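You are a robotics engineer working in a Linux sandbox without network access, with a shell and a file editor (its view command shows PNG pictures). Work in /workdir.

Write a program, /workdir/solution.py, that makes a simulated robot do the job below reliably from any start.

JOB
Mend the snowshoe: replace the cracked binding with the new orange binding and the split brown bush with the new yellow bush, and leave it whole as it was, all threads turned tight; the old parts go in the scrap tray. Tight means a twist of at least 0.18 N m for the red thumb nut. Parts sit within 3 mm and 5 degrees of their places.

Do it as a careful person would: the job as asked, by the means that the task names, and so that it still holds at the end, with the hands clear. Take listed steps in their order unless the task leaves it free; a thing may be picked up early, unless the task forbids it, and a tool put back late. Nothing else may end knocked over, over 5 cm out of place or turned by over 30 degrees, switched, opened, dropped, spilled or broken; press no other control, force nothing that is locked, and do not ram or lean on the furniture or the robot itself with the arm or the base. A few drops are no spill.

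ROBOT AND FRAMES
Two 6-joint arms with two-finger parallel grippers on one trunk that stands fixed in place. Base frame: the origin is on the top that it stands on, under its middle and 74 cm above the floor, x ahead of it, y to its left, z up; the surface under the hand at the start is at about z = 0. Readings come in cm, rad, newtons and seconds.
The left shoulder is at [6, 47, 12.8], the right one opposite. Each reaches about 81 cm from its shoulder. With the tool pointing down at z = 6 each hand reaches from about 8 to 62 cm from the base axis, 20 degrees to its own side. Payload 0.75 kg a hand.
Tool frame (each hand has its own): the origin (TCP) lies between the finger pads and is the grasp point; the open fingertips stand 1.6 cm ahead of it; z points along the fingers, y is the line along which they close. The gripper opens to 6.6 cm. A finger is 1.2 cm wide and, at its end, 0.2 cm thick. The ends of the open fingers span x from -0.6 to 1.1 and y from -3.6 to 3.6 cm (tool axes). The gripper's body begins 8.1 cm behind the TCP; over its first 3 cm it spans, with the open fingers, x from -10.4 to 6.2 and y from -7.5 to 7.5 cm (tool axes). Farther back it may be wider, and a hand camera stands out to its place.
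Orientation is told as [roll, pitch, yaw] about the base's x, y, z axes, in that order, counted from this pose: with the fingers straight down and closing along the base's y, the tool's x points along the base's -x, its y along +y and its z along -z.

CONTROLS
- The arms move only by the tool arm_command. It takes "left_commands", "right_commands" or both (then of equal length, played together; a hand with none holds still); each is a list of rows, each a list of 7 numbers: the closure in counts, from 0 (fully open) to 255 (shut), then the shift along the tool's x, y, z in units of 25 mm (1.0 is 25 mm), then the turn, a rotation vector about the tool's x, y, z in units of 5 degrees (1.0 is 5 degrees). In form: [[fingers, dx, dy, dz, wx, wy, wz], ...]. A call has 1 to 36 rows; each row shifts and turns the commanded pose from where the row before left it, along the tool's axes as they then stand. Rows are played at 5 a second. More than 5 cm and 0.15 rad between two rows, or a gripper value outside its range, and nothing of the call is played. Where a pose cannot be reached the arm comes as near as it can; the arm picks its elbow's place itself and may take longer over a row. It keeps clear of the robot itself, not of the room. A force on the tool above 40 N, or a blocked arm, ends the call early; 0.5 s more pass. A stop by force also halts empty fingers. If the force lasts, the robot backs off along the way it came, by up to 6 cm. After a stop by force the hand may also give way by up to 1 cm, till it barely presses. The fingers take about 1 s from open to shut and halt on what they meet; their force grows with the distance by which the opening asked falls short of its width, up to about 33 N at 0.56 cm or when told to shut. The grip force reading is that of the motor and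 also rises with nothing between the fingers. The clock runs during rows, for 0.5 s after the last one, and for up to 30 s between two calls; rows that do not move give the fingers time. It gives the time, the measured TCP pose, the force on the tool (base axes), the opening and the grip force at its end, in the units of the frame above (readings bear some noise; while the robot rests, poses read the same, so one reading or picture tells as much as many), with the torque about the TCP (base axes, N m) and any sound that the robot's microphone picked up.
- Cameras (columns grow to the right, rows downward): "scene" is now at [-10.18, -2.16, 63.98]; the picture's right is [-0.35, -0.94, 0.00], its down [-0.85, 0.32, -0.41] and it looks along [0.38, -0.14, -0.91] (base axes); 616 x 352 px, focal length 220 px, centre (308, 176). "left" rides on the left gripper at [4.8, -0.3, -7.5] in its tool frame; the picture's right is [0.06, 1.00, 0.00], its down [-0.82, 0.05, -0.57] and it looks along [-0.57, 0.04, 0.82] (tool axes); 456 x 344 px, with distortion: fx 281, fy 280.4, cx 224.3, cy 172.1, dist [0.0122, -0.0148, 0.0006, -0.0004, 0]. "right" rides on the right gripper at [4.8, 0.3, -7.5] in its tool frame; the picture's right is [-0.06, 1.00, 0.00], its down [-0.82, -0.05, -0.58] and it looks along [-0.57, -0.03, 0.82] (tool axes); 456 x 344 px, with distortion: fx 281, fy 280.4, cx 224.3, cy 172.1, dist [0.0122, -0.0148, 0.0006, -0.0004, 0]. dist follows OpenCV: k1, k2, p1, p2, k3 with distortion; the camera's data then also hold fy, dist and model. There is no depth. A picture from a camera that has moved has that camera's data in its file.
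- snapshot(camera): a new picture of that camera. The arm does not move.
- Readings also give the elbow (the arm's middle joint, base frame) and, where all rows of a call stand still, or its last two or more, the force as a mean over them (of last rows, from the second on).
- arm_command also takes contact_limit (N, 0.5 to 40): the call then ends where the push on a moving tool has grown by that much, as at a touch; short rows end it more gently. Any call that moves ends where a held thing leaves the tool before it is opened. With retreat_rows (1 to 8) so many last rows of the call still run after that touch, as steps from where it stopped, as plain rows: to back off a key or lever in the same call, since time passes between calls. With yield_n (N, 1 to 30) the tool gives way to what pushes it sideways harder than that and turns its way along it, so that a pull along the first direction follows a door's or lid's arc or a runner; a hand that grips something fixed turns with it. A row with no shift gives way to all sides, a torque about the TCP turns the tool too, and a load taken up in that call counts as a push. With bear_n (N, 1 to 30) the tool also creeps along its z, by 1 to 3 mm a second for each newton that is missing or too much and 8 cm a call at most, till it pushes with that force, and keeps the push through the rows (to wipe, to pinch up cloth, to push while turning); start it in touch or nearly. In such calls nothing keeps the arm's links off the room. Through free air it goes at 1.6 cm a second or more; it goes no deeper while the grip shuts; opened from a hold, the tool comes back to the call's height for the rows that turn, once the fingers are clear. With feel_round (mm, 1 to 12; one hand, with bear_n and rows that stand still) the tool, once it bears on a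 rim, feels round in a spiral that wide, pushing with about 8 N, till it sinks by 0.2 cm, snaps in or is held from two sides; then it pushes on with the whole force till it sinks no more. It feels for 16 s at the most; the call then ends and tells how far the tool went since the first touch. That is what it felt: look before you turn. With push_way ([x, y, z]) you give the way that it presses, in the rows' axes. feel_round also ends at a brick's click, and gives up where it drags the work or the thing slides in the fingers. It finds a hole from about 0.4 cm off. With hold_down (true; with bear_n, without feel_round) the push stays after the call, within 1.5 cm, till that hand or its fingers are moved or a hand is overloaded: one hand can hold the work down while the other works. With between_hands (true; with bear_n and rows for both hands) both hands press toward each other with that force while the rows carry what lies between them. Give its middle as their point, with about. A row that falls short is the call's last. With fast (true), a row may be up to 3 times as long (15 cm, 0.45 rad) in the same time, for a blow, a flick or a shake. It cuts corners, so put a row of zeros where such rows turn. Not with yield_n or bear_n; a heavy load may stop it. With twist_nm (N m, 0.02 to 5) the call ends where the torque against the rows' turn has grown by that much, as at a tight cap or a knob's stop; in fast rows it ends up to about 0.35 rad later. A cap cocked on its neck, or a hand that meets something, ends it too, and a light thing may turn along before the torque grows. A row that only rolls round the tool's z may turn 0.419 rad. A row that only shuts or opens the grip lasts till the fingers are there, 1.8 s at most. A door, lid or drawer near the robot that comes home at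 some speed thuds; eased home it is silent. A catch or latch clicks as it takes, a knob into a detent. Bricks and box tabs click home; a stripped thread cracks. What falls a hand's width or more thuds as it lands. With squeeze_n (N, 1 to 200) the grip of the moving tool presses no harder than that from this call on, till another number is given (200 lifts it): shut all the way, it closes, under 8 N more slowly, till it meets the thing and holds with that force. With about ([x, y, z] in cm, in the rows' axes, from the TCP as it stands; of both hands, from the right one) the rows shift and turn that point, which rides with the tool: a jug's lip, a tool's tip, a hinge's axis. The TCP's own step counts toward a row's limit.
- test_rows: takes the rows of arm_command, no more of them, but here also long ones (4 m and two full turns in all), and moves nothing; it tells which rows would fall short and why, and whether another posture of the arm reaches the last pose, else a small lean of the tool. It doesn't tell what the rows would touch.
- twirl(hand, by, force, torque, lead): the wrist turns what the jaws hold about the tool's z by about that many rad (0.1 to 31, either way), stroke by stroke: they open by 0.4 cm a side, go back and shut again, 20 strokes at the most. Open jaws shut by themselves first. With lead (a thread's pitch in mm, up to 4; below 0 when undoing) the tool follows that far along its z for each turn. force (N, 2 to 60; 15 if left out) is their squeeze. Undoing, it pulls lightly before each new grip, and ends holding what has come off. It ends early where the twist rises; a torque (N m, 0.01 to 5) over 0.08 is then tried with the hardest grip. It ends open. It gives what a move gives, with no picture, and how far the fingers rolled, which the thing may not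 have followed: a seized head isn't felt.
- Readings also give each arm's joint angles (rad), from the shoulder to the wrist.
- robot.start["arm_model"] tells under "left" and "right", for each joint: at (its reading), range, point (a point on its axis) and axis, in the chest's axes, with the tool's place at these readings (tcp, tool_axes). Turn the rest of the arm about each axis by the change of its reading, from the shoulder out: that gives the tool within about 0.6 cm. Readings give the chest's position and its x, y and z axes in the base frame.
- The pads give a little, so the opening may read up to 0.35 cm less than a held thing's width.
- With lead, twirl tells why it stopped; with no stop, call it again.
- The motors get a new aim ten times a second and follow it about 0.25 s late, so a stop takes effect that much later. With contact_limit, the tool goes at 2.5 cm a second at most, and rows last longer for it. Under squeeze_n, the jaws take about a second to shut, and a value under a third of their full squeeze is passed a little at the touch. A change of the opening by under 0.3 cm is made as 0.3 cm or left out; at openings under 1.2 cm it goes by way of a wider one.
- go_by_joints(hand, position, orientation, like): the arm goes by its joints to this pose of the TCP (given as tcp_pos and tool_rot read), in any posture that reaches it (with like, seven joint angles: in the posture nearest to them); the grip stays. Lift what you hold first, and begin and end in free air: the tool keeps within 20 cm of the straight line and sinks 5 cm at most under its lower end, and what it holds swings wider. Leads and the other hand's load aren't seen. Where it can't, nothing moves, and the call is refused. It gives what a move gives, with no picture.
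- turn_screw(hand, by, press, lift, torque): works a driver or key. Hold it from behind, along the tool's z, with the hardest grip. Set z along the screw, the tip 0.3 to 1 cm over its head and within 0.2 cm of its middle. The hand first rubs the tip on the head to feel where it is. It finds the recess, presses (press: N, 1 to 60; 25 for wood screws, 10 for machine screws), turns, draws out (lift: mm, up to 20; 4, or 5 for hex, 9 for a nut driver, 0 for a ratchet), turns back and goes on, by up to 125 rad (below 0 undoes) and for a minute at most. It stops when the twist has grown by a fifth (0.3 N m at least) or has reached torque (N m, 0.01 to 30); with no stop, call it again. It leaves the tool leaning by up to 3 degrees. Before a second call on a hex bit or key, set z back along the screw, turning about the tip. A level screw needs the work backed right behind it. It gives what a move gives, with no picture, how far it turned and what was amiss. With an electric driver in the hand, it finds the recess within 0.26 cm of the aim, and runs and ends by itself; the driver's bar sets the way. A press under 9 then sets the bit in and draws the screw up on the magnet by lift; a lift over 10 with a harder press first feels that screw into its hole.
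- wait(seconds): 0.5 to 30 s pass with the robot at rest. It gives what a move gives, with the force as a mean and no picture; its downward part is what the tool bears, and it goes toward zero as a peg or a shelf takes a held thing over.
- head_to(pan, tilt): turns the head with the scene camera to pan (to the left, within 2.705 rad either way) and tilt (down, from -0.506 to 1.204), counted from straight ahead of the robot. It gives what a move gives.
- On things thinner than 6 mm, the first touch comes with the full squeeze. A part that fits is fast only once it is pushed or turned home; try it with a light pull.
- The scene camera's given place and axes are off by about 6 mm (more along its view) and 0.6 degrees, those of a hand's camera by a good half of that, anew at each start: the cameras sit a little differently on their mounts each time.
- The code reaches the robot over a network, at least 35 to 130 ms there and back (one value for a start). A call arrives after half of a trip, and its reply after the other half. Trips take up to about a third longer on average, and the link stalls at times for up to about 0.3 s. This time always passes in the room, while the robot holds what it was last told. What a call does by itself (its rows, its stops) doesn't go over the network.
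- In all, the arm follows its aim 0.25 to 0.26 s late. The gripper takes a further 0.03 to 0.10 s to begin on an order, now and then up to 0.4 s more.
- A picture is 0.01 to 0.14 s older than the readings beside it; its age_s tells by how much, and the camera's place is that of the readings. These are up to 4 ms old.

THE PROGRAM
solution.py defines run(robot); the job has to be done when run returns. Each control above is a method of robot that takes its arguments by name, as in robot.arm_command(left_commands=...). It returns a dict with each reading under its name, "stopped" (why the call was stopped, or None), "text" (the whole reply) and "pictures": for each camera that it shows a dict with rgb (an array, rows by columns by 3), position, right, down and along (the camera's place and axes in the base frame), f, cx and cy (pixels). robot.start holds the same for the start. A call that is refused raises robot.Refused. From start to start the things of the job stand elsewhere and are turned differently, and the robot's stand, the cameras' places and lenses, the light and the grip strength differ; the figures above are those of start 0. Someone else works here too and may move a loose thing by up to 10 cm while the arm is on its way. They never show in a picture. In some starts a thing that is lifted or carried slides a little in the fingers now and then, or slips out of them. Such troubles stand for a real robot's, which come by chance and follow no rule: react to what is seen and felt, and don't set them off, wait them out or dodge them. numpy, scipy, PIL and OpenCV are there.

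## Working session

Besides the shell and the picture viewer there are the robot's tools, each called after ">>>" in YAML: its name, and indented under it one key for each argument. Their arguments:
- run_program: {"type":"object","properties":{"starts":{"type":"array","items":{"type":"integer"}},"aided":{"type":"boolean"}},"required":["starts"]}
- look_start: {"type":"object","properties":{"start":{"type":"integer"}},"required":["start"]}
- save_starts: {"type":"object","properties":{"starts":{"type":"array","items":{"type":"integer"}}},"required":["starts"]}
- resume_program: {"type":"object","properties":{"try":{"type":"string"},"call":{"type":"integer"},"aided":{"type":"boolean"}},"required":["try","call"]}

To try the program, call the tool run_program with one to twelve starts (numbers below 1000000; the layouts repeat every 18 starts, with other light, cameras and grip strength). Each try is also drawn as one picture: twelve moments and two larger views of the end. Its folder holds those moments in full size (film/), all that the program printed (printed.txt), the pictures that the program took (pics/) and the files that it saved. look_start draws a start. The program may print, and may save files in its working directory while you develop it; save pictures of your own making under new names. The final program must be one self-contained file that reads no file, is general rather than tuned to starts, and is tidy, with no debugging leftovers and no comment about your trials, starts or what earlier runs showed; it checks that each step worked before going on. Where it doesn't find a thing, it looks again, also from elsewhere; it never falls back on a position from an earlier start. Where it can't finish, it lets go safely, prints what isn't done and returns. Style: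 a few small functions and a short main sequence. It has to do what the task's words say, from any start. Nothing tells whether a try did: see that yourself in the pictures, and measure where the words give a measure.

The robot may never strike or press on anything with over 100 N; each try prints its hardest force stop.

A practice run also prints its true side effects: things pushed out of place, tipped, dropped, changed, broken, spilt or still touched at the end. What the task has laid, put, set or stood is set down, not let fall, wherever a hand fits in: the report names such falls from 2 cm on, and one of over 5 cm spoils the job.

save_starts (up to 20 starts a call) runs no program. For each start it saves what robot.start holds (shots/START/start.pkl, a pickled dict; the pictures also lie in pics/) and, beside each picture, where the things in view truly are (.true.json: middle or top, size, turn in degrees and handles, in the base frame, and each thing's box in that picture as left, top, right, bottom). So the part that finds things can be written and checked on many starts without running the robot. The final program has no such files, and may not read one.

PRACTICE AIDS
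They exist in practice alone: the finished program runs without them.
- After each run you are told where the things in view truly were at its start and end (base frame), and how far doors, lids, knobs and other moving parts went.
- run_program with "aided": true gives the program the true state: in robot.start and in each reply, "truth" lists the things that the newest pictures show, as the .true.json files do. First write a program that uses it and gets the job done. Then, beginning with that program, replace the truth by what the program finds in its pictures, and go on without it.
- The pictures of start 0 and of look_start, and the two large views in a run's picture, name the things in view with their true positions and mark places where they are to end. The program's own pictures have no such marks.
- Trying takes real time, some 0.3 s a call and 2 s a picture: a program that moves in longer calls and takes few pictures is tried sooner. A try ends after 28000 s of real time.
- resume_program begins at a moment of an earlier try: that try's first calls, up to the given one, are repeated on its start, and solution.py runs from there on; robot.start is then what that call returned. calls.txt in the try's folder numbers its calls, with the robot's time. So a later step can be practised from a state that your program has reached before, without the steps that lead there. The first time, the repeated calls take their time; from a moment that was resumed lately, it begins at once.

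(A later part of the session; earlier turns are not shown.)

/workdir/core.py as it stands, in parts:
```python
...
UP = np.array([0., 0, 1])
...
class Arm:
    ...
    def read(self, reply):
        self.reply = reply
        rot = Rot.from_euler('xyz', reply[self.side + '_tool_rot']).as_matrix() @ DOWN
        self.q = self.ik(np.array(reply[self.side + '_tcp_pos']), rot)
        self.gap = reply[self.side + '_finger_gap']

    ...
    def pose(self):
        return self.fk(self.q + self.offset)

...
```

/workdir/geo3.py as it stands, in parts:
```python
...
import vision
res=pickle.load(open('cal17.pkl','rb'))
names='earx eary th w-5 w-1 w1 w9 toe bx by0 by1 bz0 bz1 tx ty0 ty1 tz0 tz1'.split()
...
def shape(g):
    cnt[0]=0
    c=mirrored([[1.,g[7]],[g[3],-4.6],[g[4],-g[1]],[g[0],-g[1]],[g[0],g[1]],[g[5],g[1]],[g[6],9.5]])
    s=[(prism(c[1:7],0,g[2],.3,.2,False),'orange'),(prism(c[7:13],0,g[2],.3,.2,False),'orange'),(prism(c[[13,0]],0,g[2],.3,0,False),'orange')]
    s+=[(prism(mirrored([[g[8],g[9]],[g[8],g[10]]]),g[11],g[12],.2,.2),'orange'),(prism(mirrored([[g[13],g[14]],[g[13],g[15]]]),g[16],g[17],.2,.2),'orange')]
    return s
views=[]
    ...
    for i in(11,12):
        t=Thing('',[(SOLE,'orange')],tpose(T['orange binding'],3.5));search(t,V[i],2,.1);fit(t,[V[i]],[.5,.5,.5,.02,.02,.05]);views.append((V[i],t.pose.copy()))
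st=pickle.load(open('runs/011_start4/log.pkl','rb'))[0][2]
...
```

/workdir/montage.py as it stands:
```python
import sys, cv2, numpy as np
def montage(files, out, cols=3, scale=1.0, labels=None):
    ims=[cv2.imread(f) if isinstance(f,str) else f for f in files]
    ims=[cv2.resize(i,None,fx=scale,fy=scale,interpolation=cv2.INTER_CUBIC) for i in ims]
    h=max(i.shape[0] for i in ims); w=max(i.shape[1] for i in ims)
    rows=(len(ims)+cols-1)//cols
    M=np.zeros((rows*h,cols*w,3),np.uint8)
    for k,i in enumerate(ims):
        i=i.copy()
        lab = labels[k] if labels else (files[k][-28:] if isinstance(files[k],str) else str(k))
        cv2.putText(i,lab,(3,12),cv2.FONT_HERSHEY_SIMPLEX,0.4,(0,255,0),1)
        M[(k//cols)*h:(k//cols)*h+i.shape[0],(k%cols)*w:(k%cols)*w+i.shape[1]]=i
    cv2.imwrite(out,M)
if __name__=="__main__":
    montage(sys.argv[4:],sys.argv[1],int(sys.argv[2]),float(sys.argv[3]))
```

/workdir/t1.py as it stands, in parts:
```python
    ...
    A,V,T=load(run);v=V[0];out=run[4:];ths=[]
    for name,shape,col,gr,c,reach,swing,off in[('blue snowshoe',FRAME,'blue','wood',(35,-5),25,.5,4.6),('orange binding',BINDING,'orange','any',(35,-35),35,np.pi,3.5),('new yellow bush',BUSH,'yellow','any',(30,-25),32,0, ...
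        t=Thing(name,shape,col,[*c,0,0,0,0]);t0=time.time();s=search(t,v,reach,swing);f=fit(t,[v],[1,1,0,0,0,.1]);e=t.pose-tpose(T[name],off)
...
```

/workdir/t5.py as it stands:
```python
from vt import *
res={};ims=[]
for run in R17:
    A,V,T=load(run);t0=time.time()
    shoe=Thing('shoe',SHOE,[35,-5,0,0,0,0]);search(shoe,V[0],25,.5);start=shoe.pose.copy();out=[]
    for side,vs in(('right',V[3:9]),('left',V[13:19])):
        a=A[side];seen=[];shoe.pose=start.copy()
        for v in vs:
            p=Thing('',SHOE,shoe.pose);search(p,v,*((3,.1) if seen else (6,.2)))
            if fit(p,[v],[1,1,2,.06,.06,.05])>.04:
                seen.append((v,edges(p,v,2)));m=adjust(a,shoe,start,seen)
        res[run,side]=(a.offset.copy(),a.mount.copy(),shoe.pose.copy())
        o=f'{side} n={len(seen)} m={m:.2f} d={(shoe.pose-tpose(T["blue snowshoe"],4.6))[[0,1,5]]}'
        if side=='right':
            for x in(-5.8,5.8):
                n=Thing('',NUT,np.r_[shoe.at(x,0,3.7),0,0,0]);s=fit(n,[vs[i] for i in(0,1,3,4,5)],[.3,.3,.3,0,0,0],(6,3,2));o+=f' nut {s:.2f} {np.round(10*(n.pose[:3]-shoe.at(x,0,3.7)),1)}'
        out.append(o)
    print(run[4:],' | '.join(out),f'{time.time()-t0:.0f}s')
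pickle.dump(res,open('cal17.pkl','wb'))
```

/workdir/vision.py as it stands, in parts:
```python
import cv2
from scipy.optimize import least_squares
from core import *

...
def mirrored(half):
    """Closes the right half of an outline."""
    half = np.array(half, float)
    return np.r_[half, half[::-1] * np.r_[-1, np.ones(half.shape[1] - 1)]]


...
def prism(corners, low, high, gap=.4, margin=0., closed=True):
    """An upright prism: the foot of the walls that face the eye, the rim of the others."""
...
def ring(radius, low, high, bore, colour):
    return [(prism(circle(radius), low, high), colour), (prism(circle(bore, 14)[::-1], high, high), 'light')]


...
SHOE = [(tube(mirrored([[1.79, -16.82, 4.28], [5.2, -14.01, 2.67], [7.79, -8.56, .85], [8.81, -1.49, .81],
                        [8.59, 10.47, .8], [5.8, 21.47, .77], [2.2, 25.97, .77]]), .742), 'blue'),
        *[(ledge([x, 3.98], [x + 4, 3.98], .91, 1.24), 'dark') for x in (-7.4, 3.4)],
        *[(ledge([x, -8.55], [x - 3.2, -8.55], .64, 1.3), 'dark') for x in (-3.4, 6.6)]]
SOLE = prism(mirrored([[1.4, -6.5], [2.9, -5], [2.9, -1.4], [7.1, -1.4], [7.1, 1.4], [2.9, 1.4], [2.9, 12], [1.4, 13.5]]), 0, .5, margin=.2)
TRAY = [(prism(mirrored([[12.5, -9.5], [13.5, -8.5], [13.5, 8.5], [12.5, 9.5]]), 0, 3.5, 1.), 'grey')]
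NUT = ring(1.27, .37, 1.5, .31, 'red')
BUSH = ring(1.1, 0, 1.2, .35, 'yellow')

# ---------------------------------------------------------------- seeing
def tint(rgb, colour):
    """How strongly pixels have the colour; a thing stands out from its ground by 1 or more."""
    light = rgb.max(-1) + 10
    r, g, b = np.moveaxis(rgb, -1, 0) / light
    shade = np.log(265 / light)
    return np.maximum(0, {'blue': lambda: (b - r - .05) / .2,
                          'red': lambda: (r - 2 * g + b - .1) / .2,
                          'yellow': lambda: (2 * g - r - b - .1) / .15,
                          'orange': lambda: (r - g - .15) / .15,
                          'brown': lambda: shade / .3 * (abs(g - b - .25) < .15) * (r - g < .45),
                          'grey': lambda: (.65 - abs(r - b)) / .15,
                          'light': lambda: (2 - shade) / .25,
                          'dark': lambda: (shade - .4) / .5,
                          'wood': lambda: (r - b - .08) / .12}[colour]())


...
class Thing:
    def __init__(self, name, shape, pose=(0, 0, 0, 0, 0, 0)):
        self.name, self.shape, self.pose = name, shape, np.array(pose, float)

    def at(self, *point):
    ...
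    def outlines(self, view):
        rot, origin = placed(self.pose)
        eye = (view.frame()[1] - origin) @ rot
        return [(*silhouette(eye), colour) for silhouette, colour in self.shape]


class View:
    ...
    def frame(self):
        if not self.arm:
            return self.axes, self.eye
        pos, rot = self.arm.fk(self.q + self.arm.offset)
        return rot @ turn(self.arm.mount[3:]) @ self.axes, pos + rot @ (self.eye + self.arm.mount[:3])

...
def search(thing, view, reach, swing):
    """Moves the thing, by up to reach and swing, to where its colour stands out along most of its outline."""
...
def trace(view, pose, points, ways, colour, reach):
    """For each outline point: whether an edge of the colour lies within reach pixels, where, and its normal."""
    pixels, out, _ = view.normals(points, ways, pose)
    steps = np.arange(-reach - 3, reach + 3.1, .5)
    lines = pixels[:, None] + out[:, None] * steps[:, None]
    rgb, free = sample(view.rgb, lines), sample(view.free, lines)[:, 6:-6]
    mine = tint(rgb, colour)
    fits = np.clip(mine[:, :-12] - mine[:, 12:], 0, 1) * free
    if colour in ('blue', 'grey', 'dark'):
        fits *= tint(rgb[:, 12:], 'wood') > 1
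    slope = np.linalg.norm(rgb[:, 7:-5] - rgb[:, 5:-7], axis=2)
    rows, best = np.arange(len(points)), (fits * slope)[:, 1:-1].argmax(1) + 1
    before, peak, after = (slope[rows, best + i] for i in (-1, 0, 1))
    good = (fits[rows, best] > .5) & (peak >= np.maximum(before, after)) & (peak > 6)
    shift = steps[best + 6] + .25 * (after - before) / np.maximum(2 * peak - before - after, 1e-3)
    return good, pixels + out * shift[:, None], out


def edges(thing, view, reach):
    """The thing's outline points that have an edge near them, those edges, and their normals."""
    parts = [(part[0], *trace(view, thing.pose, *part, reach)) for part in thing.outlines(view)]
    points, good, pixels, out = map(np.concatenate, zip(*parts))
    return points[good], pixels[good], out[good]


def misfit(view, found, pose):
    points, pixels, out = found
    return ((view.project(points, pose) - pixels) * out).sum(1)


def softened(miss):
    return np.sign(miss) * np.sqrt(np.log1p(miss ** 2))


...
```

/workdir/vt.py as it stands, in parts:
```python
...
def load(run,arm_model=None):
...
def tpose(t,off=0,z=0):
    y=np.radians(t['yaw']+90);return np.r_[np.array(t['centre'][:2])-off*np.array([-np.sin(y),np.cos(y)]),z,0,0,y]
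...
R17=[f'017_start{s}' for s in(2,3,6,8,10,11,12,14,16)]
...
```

View /workdir/v/a.png

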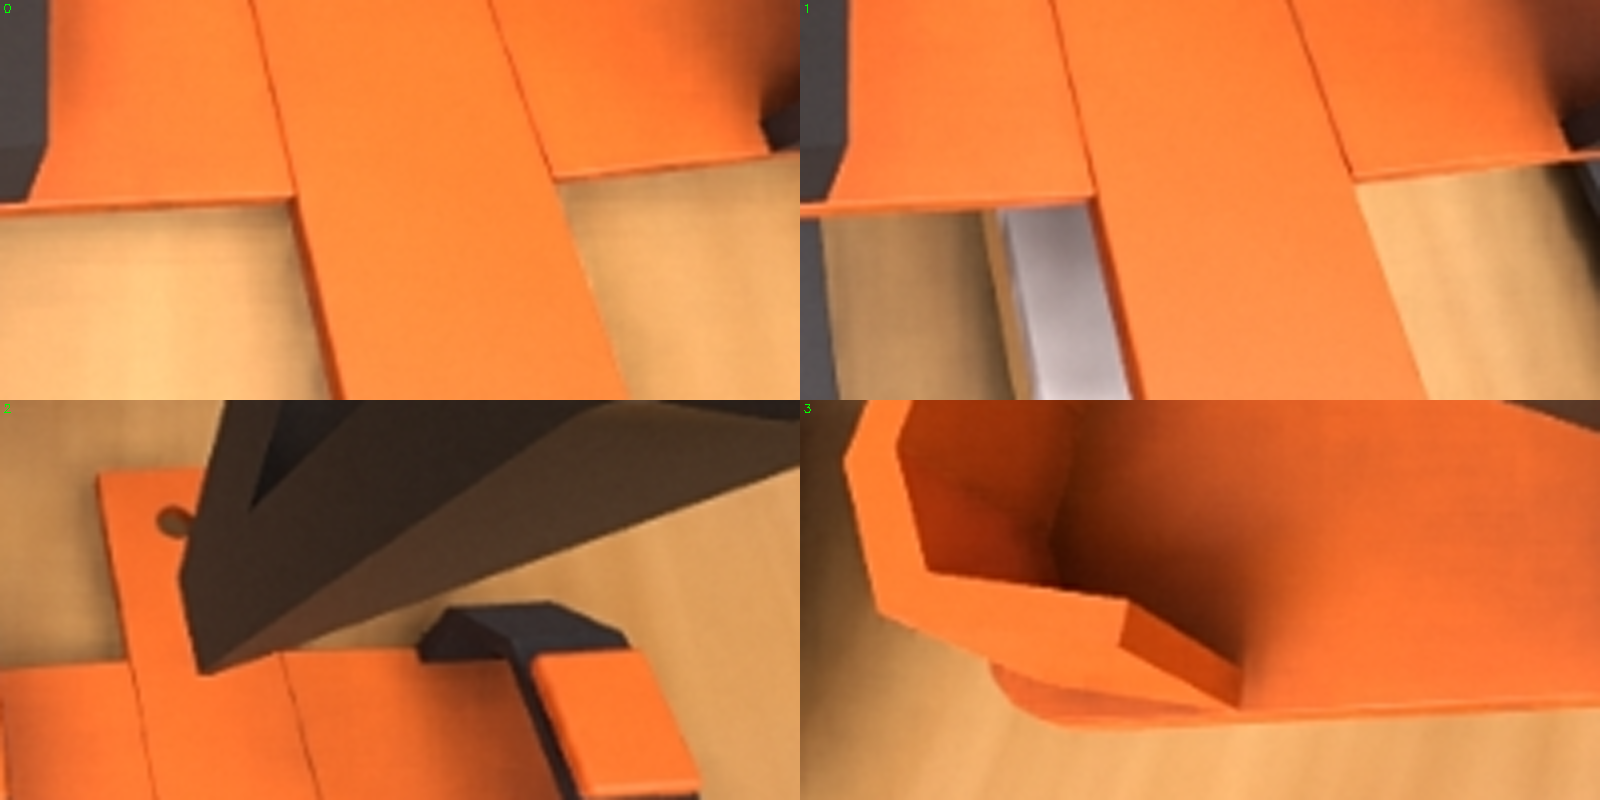

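```bash
cd /workdir && python3 - <<'P'
s=open('vision.py').read()
s=s.replace("'orange': lambda: (r - g - .15) / .15,","'orange': lambda: (2 * r - 3 * g + b - .1) / .2,")
s=s.replace("    fits = np.clip(mine[:, :-12] - mine[:, 12:], 0, 1) * free\n","    fits = np.clip(np.minimum(mine[:, :-12] - mine[:, 12:], 3 * (mine[:, 4:-8] - mine[:, 8:-4])), 0, 1) * free\n")
open('vision.py','w').write(s)
P
python3 t5.py | cut -c1-150; python3 geo3.py
```

```text
start2 right n=6 m=0.25 d=[-0.74 -0.32 -0.01] nut 0.78 [0.1 0.1 0.5] nut 0.72 [ 0.3 -0.1  0.2] | left n=6 m=0.16 d=[0.1  0.15 0.01] 2s
start3 right n=6 m=0.22 d=[-0.23  0.44  0.02] nut 0.78 [-0.  -0.   0.3] nut 0.77 [ 0.4 -0.3 -0.3] | left n=6 m=0.16 d=[-0.08 -0.12 -0.01] 2s
start6 right n=6 m=0.23 d=[0.48 0.61 0.01] nut 0.80 [-0.5 -0.   0.7] nut 0.66 [-0.4 -0.3  0.6] | left n=6 m=0.23 d=[-0.06 -0.4  -0.01] 2s
start8 right n=6 m=0.19 d=[0.46 0.82 0.01] nut 0.86 [-0.3  0.1 -0.1] nut 0.52 [-0.3  0.1  0.5] | left n=6 m=0.26 d=[-0.08 -0.26 -0.01] 2s
start10 right n=6 m=0.18 d=[-0.22 -0.23  0.  ] nut 0.59 [ 0.1  0.1 -0.2] nut 0.76 [ 0.6  0.  -0.6] | left n=6 m=0.18 d=[-0.02  0.31  0.  ] 2s
start11 right n=6 m=0.18 d=[ 0.38 -0.22 -0.01] nut 0.87 [ 0.1  0.  -0.1] nut 0.69 [ 0.1 -0.   0. ] | left n=6 m=0.28 d=[-0.43 -0.85 -0.02] 2s
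start12 right n=6 m=0.38 d=[ 0.69 -0.34 -0.  ] nut 0.67 [ 0.5 -0.2  0.6] nut 0.76 [ 0.4 -0.4 -0. ] | left n=6 m=0.14 d=[-0.29 -0.41 -0.01] 2s
start14 right n=6 m=0.16 d=[ 0.07 -0.31 -0.01] nut 0.68 [-0.2  0.3  0.2] nut 0.78 [-0.3  0.1  0.4] | left n=6 m=0.13 d=[0.37 0.03 0.  ] 2s
start16 right n=6 m=0.25 d=[ 0.04 -0.65 -0.02] nut 0.74 [ 0.  -0.1  0.1] nut 0.76 [ 0.4 -0.3 -0.3] | left n=6 m=0.19 d=[0.45 0.53 0.01] 2s
{'earx': 7.118, 'eary': 1.367, 'th': 0.532, 'w-5': 2.792, 'w-1': 2.888, 'w1': 2.901, 'w9': 2.786, 'toe': -6.472, 'bx': 1.087, 'by0': 4.451, 'by1': 6.113, 'bz0': 5.229, 'bz1': 5.469, 'tx': 1.094, 'ty0': -5.654, 'ty1': -3.595, 'tz0': 3.786, 'tz1': 3.978} ['0.25/891', '0.24/1133', '0.17/7', '0.18/169', '0.16/247']
```

View /workdir/v/a.png

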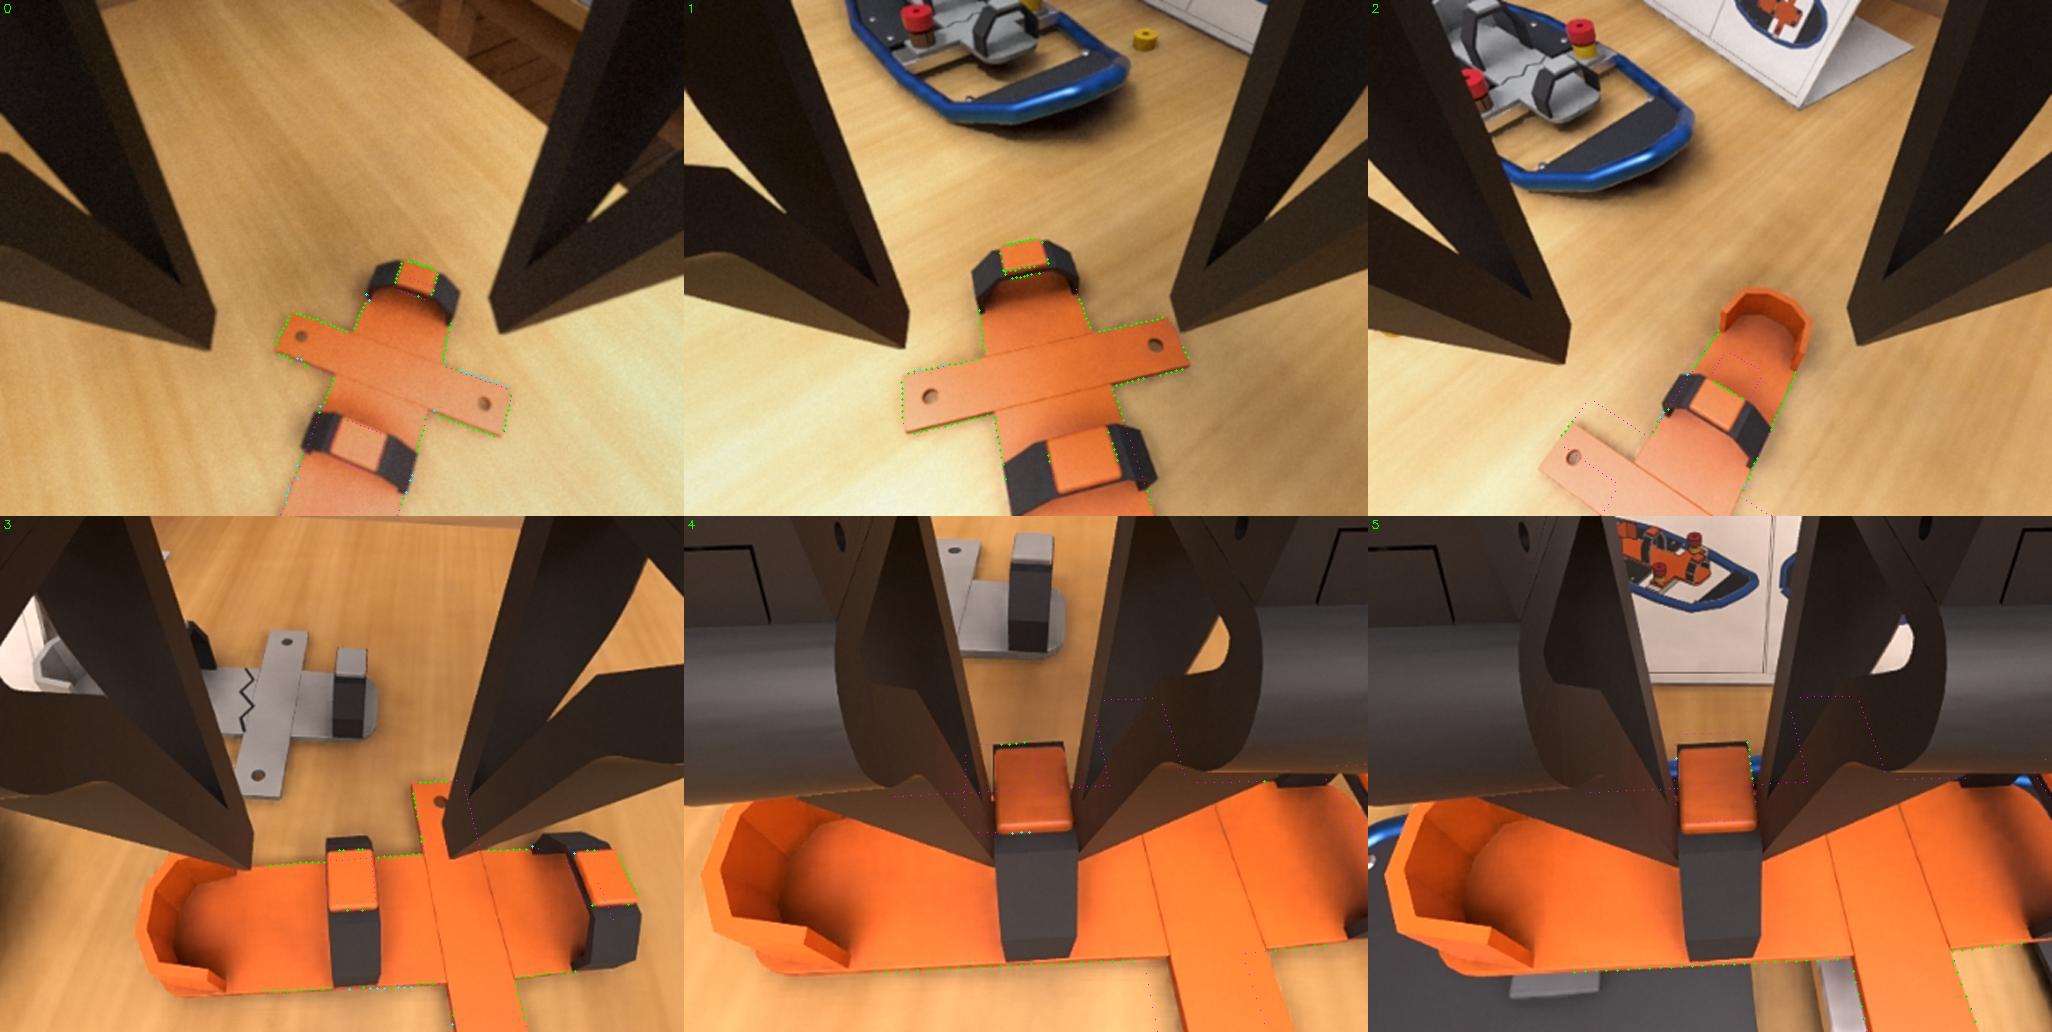

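```bash
cd /workdir && python3 - <<'P'
s=open('vision.py').read()
a=s.index('def softened(')
s=s[:a]+'''def solve(misses, x, scatter, rounds):
    """Least squares that discounts misses beyond scatter and keeps x near zero."""
    for _ in range(rounds):
        miss = misses(x)
        slope = np.array([misses(x + nudge) - miss for nudge in 1e-3 * np.eye(len(x))]) / 1e-3
        weighted = slope / (scatter ** 2 + miss ** 2)
        x = x - np.linalg.solve(weighted @ slope.T + np.eye(len(x)), weighted @ miss + x)
    return x, abs(misses(x))


def fit(thing, views, slack, off=.7):
    """Refines a pose that is up to off cm wrong, each part by about its slack; gives the share of outline that matches."""
    start, slack, x = thing.pose.copy(), np.array(slack, float), np.zeros(6)
    widest = off * views[0].picture['f'] / np.linalg.norm(views[0].frame()[1] - start[:3])
    for reach in [*np.geomspace(max(widest, 3), 2, 5).round(), 2]:
        found = [edges(thing, view, reach) for view in views]
        x, misses = solve(lambda x: np.concatenate([misfit(view, part, start + slack * x) for view, part in zip(views, found)]),
                          x, .3 * reach, 3)
        thing.pose = start + slack * x
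    return (misses < 1.2).sum() / sum(len(part[0]) for view in views for part in thing.outlines(view))


def adjust(arm, shoe, start, seen):
    """Finds the joint offsets, the camera's seat and the snowshoe's place that explain all the edges seen."""
    def misses(x):
        arm.offset, arm.mount = .04 * x[:6], [.4, .4, .4, .006, .006, 0] * x[6:12]
        shoe.pose = start + [1, 1, 0, 0, 0, .02] * x[12:]
        return np.concatenate([misfit(*part, shoe.pose) for part in seen])
    x = np.zeros(18)
    for scatter in (30, 8, 2, 1):
        x, miss = solve(misses, x, scatter, 2)
    return np.median(miss)
'''
s=s.replace("from scipy.optimize import least_squares\n","")
open('vision.py','w').write(s)
P
sed -i 's/,(6,3,2))/,.4)/' t5.py; python3 t5.py | cut -c1-150; sed -i 's/search(t,V\[i\],2,.1)/search(t,V[i],4,.2)/' geo3.py; python3 geo3.py
```

```text
start2 right n=6 m=0.24 d=[-0.7  -0.34 -0.01] nut 0.79 [0.2 0.2 0.7] nut 0.73 [ 0.3 -0.   0.1] | left n=6 m=0.14 d=[0.09 0.14 0.01] 2s
start3 right n=6 m=0.19 d=[-0.24  0.49  0.02] nut 0.79 [ 0.  -0.1  0.2] nut 0.78 [ 0.4 -0.3 -0.3] | left n=6 m=0.15 d=[-0.1  -0.08 -0.01] 2s
start6 right n=6 m=0.18 d=[0.45 0.56 0.02] nut 0.84 [-0.3 -0.1  0.5] nut 0.67 [-0.3 -0.1  0.6] | left n=6 m=0.18 d=[-0.06 -0.32 -0.01] 2s
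start8 right n=6 m=0.20 d=[0.5  0.81 0.01] nut 0.87 [-0.3  0.1 -0.1] nut 0.53 [-0.3  0.1  0.4] | left n=6 m=0.17 d=[-0.   -0.31 -0.01] 2s
start10 right n=6 m=0.17 d=[-0.22 -0.2   0.  ] nut 0.59 [ 0.  -0.  -0.2] nut 0.77 [ 0.5 -0.  -0.5] | left n=6 m=0.12 d=[0.02 0.24 0.  ] 2s
start11 right n=6 m=0.15 d=[ 0.33 -0.22 -0.01] nut 0.87 [0.1 0.  0.2] nut 0.69 [-0.1  0.1  0.3] | left n=6 m=0.11 d=[-0.5  -0.69 -0.02] 2s
start12 right n=6 m=0.33 d=[ 0.65 -0.34 -0.01] nut 0.64 [0.3 0.  0.2] nut 0.73 [ 0.6 -0.2 -0.4] | left n=6 m=0.15 d=[-0.3  -0.38 -0.01] 2s
start14 right n=6 m=0.20 d=[-0.01 -0.29 -0.01] nut 0.67 [-0.3  0.3  0.3] nut 0.84 [-0.2  0.   0.3] | left n=6 m=0.13 d=[0.37 0.02 0.  ] 2s
start16 right n=6 m=0.24 d=[ 0.05 -0.66 -0.01] nut 0.74 [ 0.1 -0.   0.1] nut 0.76 [ 0.5 -0.3 -0.5] | left n=6 m=0.18 d=[0.42 0.58 0.01] 2s
{'earx': 7.119, 'eary': 1.374, 'th': 0.512, 'w-5': 2.786, 'w-1': 2.889, 'w1': 2.903, 'w9': 2.781, 'toe': -6.483, 'bx': 1.081, 'by0': 4.359, 'by1': 6.029, 'bz0': 5.197, 'bz1': 5.482, 'tx': 1.099, 'ty0': -5.663, 'ty1': -3.591, 'tz0': 3.819, 'tz1': 3.952} ['0.26/881', '0.23/1153', '0.12/6', '0.18/185', '0.15/240']
```

View /workdir/v/a.png

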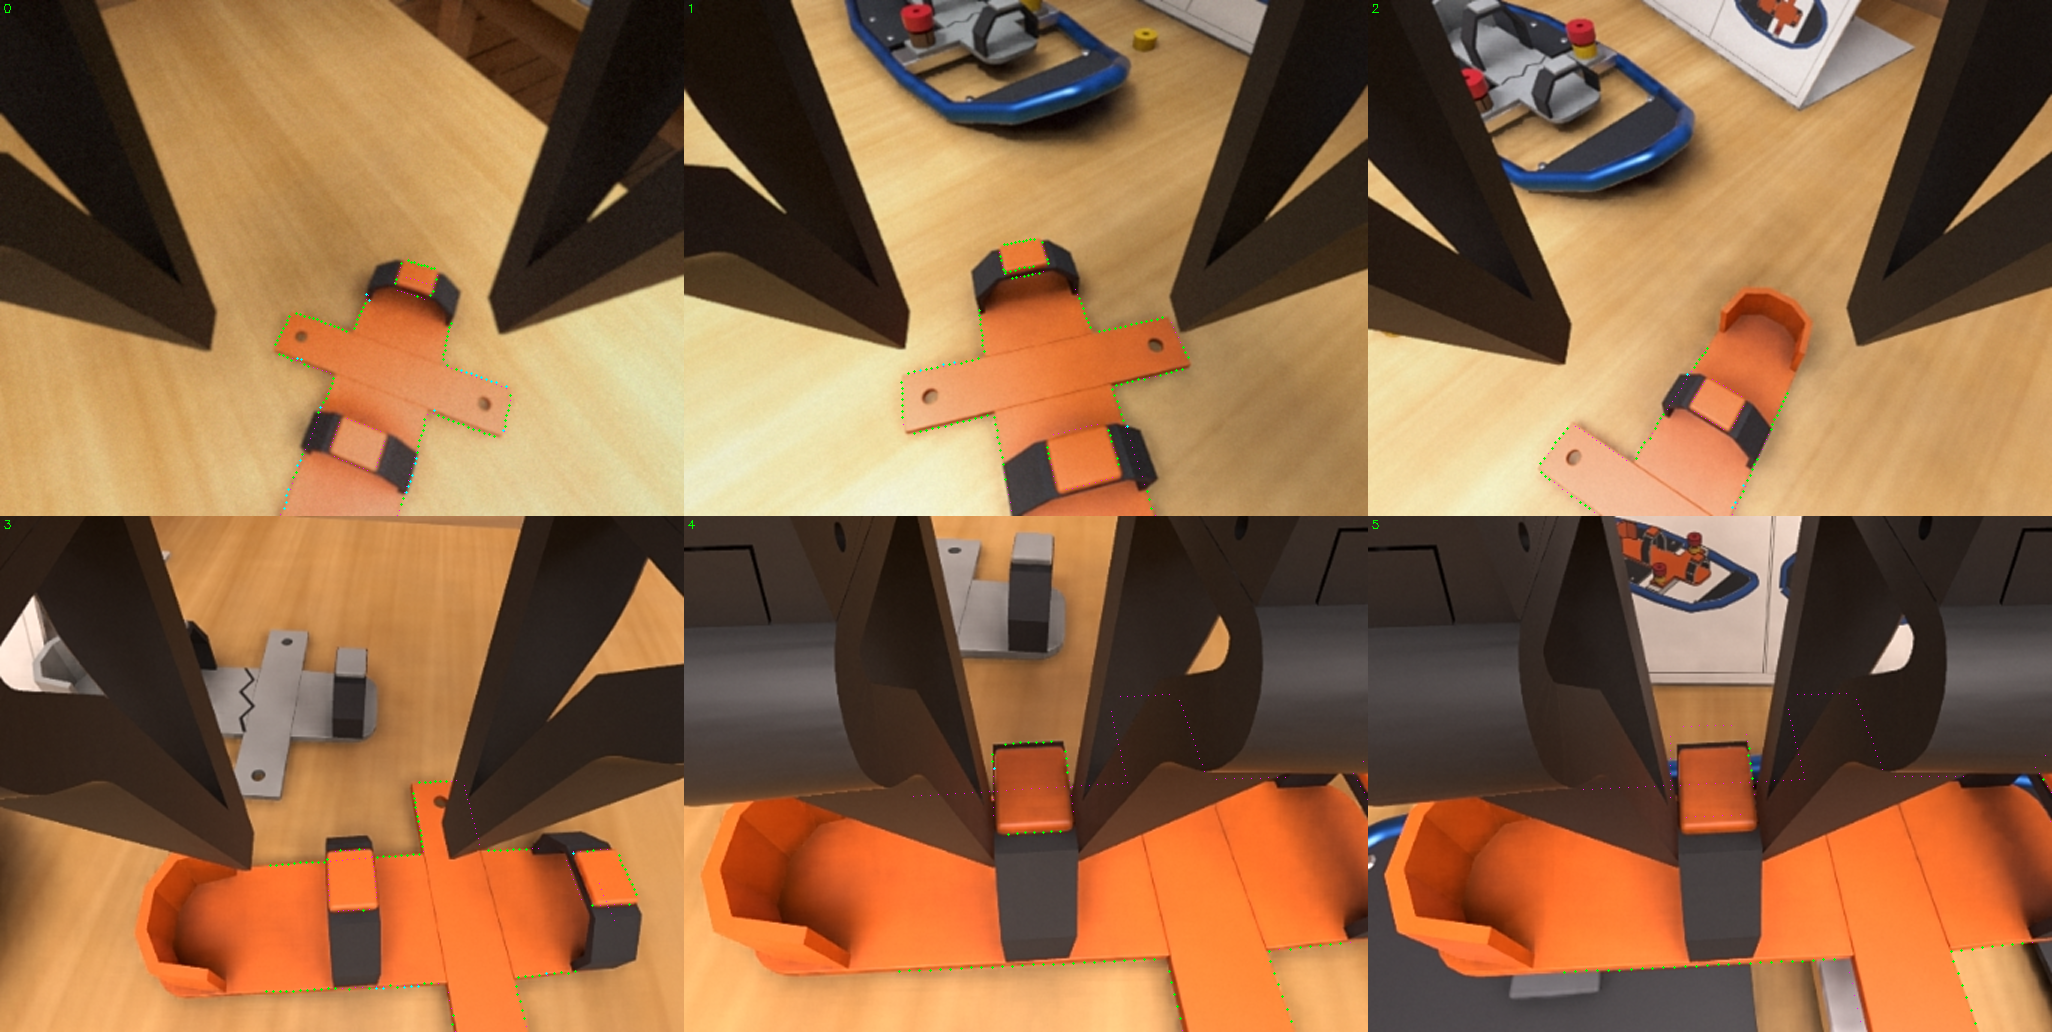

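```bash
cd /workdir
python3 - <<'P'
s=open('vision.py').read()
a=s.index('SOLE = ');b=s.index('TRAY = ')
s=s[:a]+'''SOLE = prism(mirrored([[1.3, -6.5], [2.79, -4.9], [2.89, -1.38], [7.11, -1.38], [7.11, 1.38], [2.9, 1.38], [2.76, 11.5], [1.3, 13.5]]),
             0, .5, .3, .2)
BUCKLE = prism(mirrored([[1.08, 4.36], [1.08, 6.04]]), 5.15, 5.42, .2, .2)
'''+s[b:]
s=s.replace("BUSH = ring(1.1, 0, 1.2, .35, 'yellow')\n","")
s=s.replace('''    light = rgb.max(-1) + 10
    r, g, b = np.moveaxis(rgb, -1, 0) / light
    shade = np.log(265 / light)
''','''    light = rgb.max(-1) + 10
    r, g, b = np.moveaxis(rgb, -1, 0) / light
    shade = np.log(265 / light)
''').replace("(2 * r - 3 * g + b - .1) / .2,","(2 * r - 3 * g + b - .05 - 15 / light) / .2,")
s=s.replace('''    def __init__(self, name, shape, pose=(0, 0, 0, 0, 0, 0)):
        self.name, self.shape, self.pose = name, shape, np.array(pose, float)
''','''    """grip is where the TCP goes to hold it, width the opening of the jaws that hold it."""

    def __init__(self, name, shape, pose=(0, 0, 0, 0, 0, 0), grip=(0, 0, 1.8), width=0.):
        self.name, self.shape, self.pose = name, shape, np.array(pose, float)
        self.grip, self.width = np.array(grip, float), width
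        self.plan = shape[0][0](UP * 1e3)[0][:, :2]
        self.round = np.ptp(self.plan) < 3
''')
a=s.index('def adjust(')
s=s[:a]+'''def adjust(arms, shoe, start, seen):
    """Finds the joint offsets, the cameras' seats and the snowshoe's place that explain all the edges seen."""
    def misses(x):
        for arm, part in zip(arms, (x[:12], x[12:24])):
            arm.offset, arm.mount = .04 * part[:6], [.4, .4, .4, .006, .006, 0] * part[6:]
        shoe.pose = start + [1.5, 1.5, 0, 0, 0, .03] * x[24:]
        return np.concatenate([misfit(*part, shoe.pose) for part in seen])
    x = np.zeros(30)
    for scatter in (30, 8, 2, 1):
        x, miss = solve(misses, x, scatter, 2)
    return np.median(miss)
'''
open('vision.py','w').write(s)
P
cat > t7.py <<'P'
from vt import *
res={}
BUSH=ring(1.1,0,1.2,.35,'yellow');OR=[(SOLE,'orange'),(BUCKLE,'orange')]
for run in R17:
    A,V,T=load(run);t0=time.time()
    shoe=Thing('shoe',SHOE,[35,-5,0,0,0,0]);search(shoe,V[0],25,.5);start=shoe.pose.copy();seen=[]
    for side,vs in(('right',V[3:9]),('left',V[13:19])):
        for i,v in enumerate(vs):
            p=Thing('',SHOE,shoe.pose);search(p,v,*((3,.1) if i else (6,.2)))
            if fit(p,[v],[1,1,2,.06,.06,.05])>.04:
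                seen.append((v,edges(p,v,2)));m=adjust(list(A.values()),shoe,start,seen)
    for side,a in A.items():res[run,side]=(a.offset.copy(),a.mount.copy(),shoe.pose.copy())
    o=f'n={len(seen)} m={m:.2f} d={(shoe.pose-tpose(T["blue snowshoe"],4.6))[[0,1,5]]}'
    for name,shape,idx,off,sl in(('new yellow bush',BUSH,(9,10),0,[1,1,1,0,0,0]),('orange binding',OR,(11,12),3.5,[1,1,1,.03,.03,.1]),('scrap tray',TRAY,(19,),0,[1,1,1,.02,.02,.1])):
        for i in idx:
            p=tpose(T[name],off);t=Thing('',shape,p);sc=search(t,V[i],4,0 if t.round else .2);s=fit(t,[V[i]],sl);o+=f' |{sc:.2f} {s:.2f} {np.round((t.pose-p)[:3],1)}'
    print(run[9:],o,f'{time.time()-t0:.0f}s')
pickle.dump(res,open('cal17.pkl','wb'))
P
python3 t7.py
```

```text
2 n=12 m=0.22 d=[-0.8  -0.23 -0.01] |1.00 0.96 [-0.6  0.2 -0.9] |1.00 0.71 [-0.7 -0.1  0.1] |0.70 0.41 [-1.1 -0.1  0.3] |0.70 0.47 [-1.  -0.1  0.2] |0.54 0.34 [-0.2 -0.2 -0.3] 3s
3 n=12 m=0.17 d=[0.38 0.19 0.  ] |1.00 0.93 [ 0.4  0.2 -0. ] |1.00 0.93 [0.4 0.3 0.1] |0.65 0.45 [0.5 0.1 0.2] |0.65 0.50 [0.5 0.1 0.1] |0.45 0.32 [ 0.3  0.4 -0.4] 3s
6 n=12 m=0.17 d=[0.8  0.19 0.01] |1.00 0.80 [ 1.   0.3 -0.5] |1.00 0.67 [ 0.9  0.3 -0.2] |0.62 0.45 [ 0.8  0.2 -0. ] |0.68 0.43 [ 0.8  0.2 -0. ] |0.52 0.34 [ 0.5  0.2 -0.5] 3s
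8 n=12 m=0.25 d=[1.03 0.43 0.01] |1.00 0.89 [ 1.2  0.9 -1.1] |1.00 0.82 [ 1.   0.6 -0.1] |0.64 0.46 [ 0.8  0.3 -0.3] |0.60 0.47 [ 0.8  0.3 -0. ] |0.52 0.47 [ 0.5  0.3 -0.5] 3s
10 n=12 m=0.18 d=[-0.18 -0.14 -0.  ] |1.00 0.96 [-0.   0.  -0.8] |1.00 0.73 [-0.1 -0.2  0. ] |0.51 0.28 [-0.  -0.3  0.5] |0.50 0.36 [-0.2 -0.1  0.2] |0.48 0.38 [ 0.1 -0.1 -0.3] 3s
11 n=12 m=0.15 d=[ 0.31 -0.21 -0.  ] |1.00 0.89 [ 0.5  0.2 -1. ] |1.00 0.71 [ 0.3 -0.1  0. ] |0.67 0.49 [ 0.1 -0.3  0.1] |0.62 0.48 [ 0.1 -0.3  0. ] |0.50 0.42 [ 0.5 -0.2 -0.6] 3s
12 n=12 m=0.20 d=[ 0.36 -0.1   0.  ] |1.00 0.80 [ 0.4 -0.1 -0.4] |1.00 0.82 [ 0.3 -0.1  0.1] |0.58 0.45 [ 0.6 -0.  -0.7] |0.58 0.47 [ 0.7  0.  -0.7] |0.54 0.42 [ 0.2 -0.1 -0.5] 3s
14 n=12 m=0.17 d=[-0.05 -0.25 -0.01] |1.00 0.84 [ 0.   0.1 -0.7] |1.00 0.76 [-0.  -0.1 -0.1] |0.69 0.55 [-0.4 -0.1  0.1] |0.70 0.46 [-0.4 -0.1  0.1] |0.48 0.35 [ 0.3 -0.3 -0.2] 3s
16 n=12 m=0.21 d=[-0.49 -0.15 -0.  ] |1.00 0.87 [-0.3 -0.1 -0.6] |1.00 0.82 [-0.4 -0.3  0.2] |0.65 0.47 [-0.4 -0.2 -0.1] |0.70 0.50 [-0.3 -0.2 -0.1] |0.50 0.40 [-0.3 -0.1 -0.3] 3s
```

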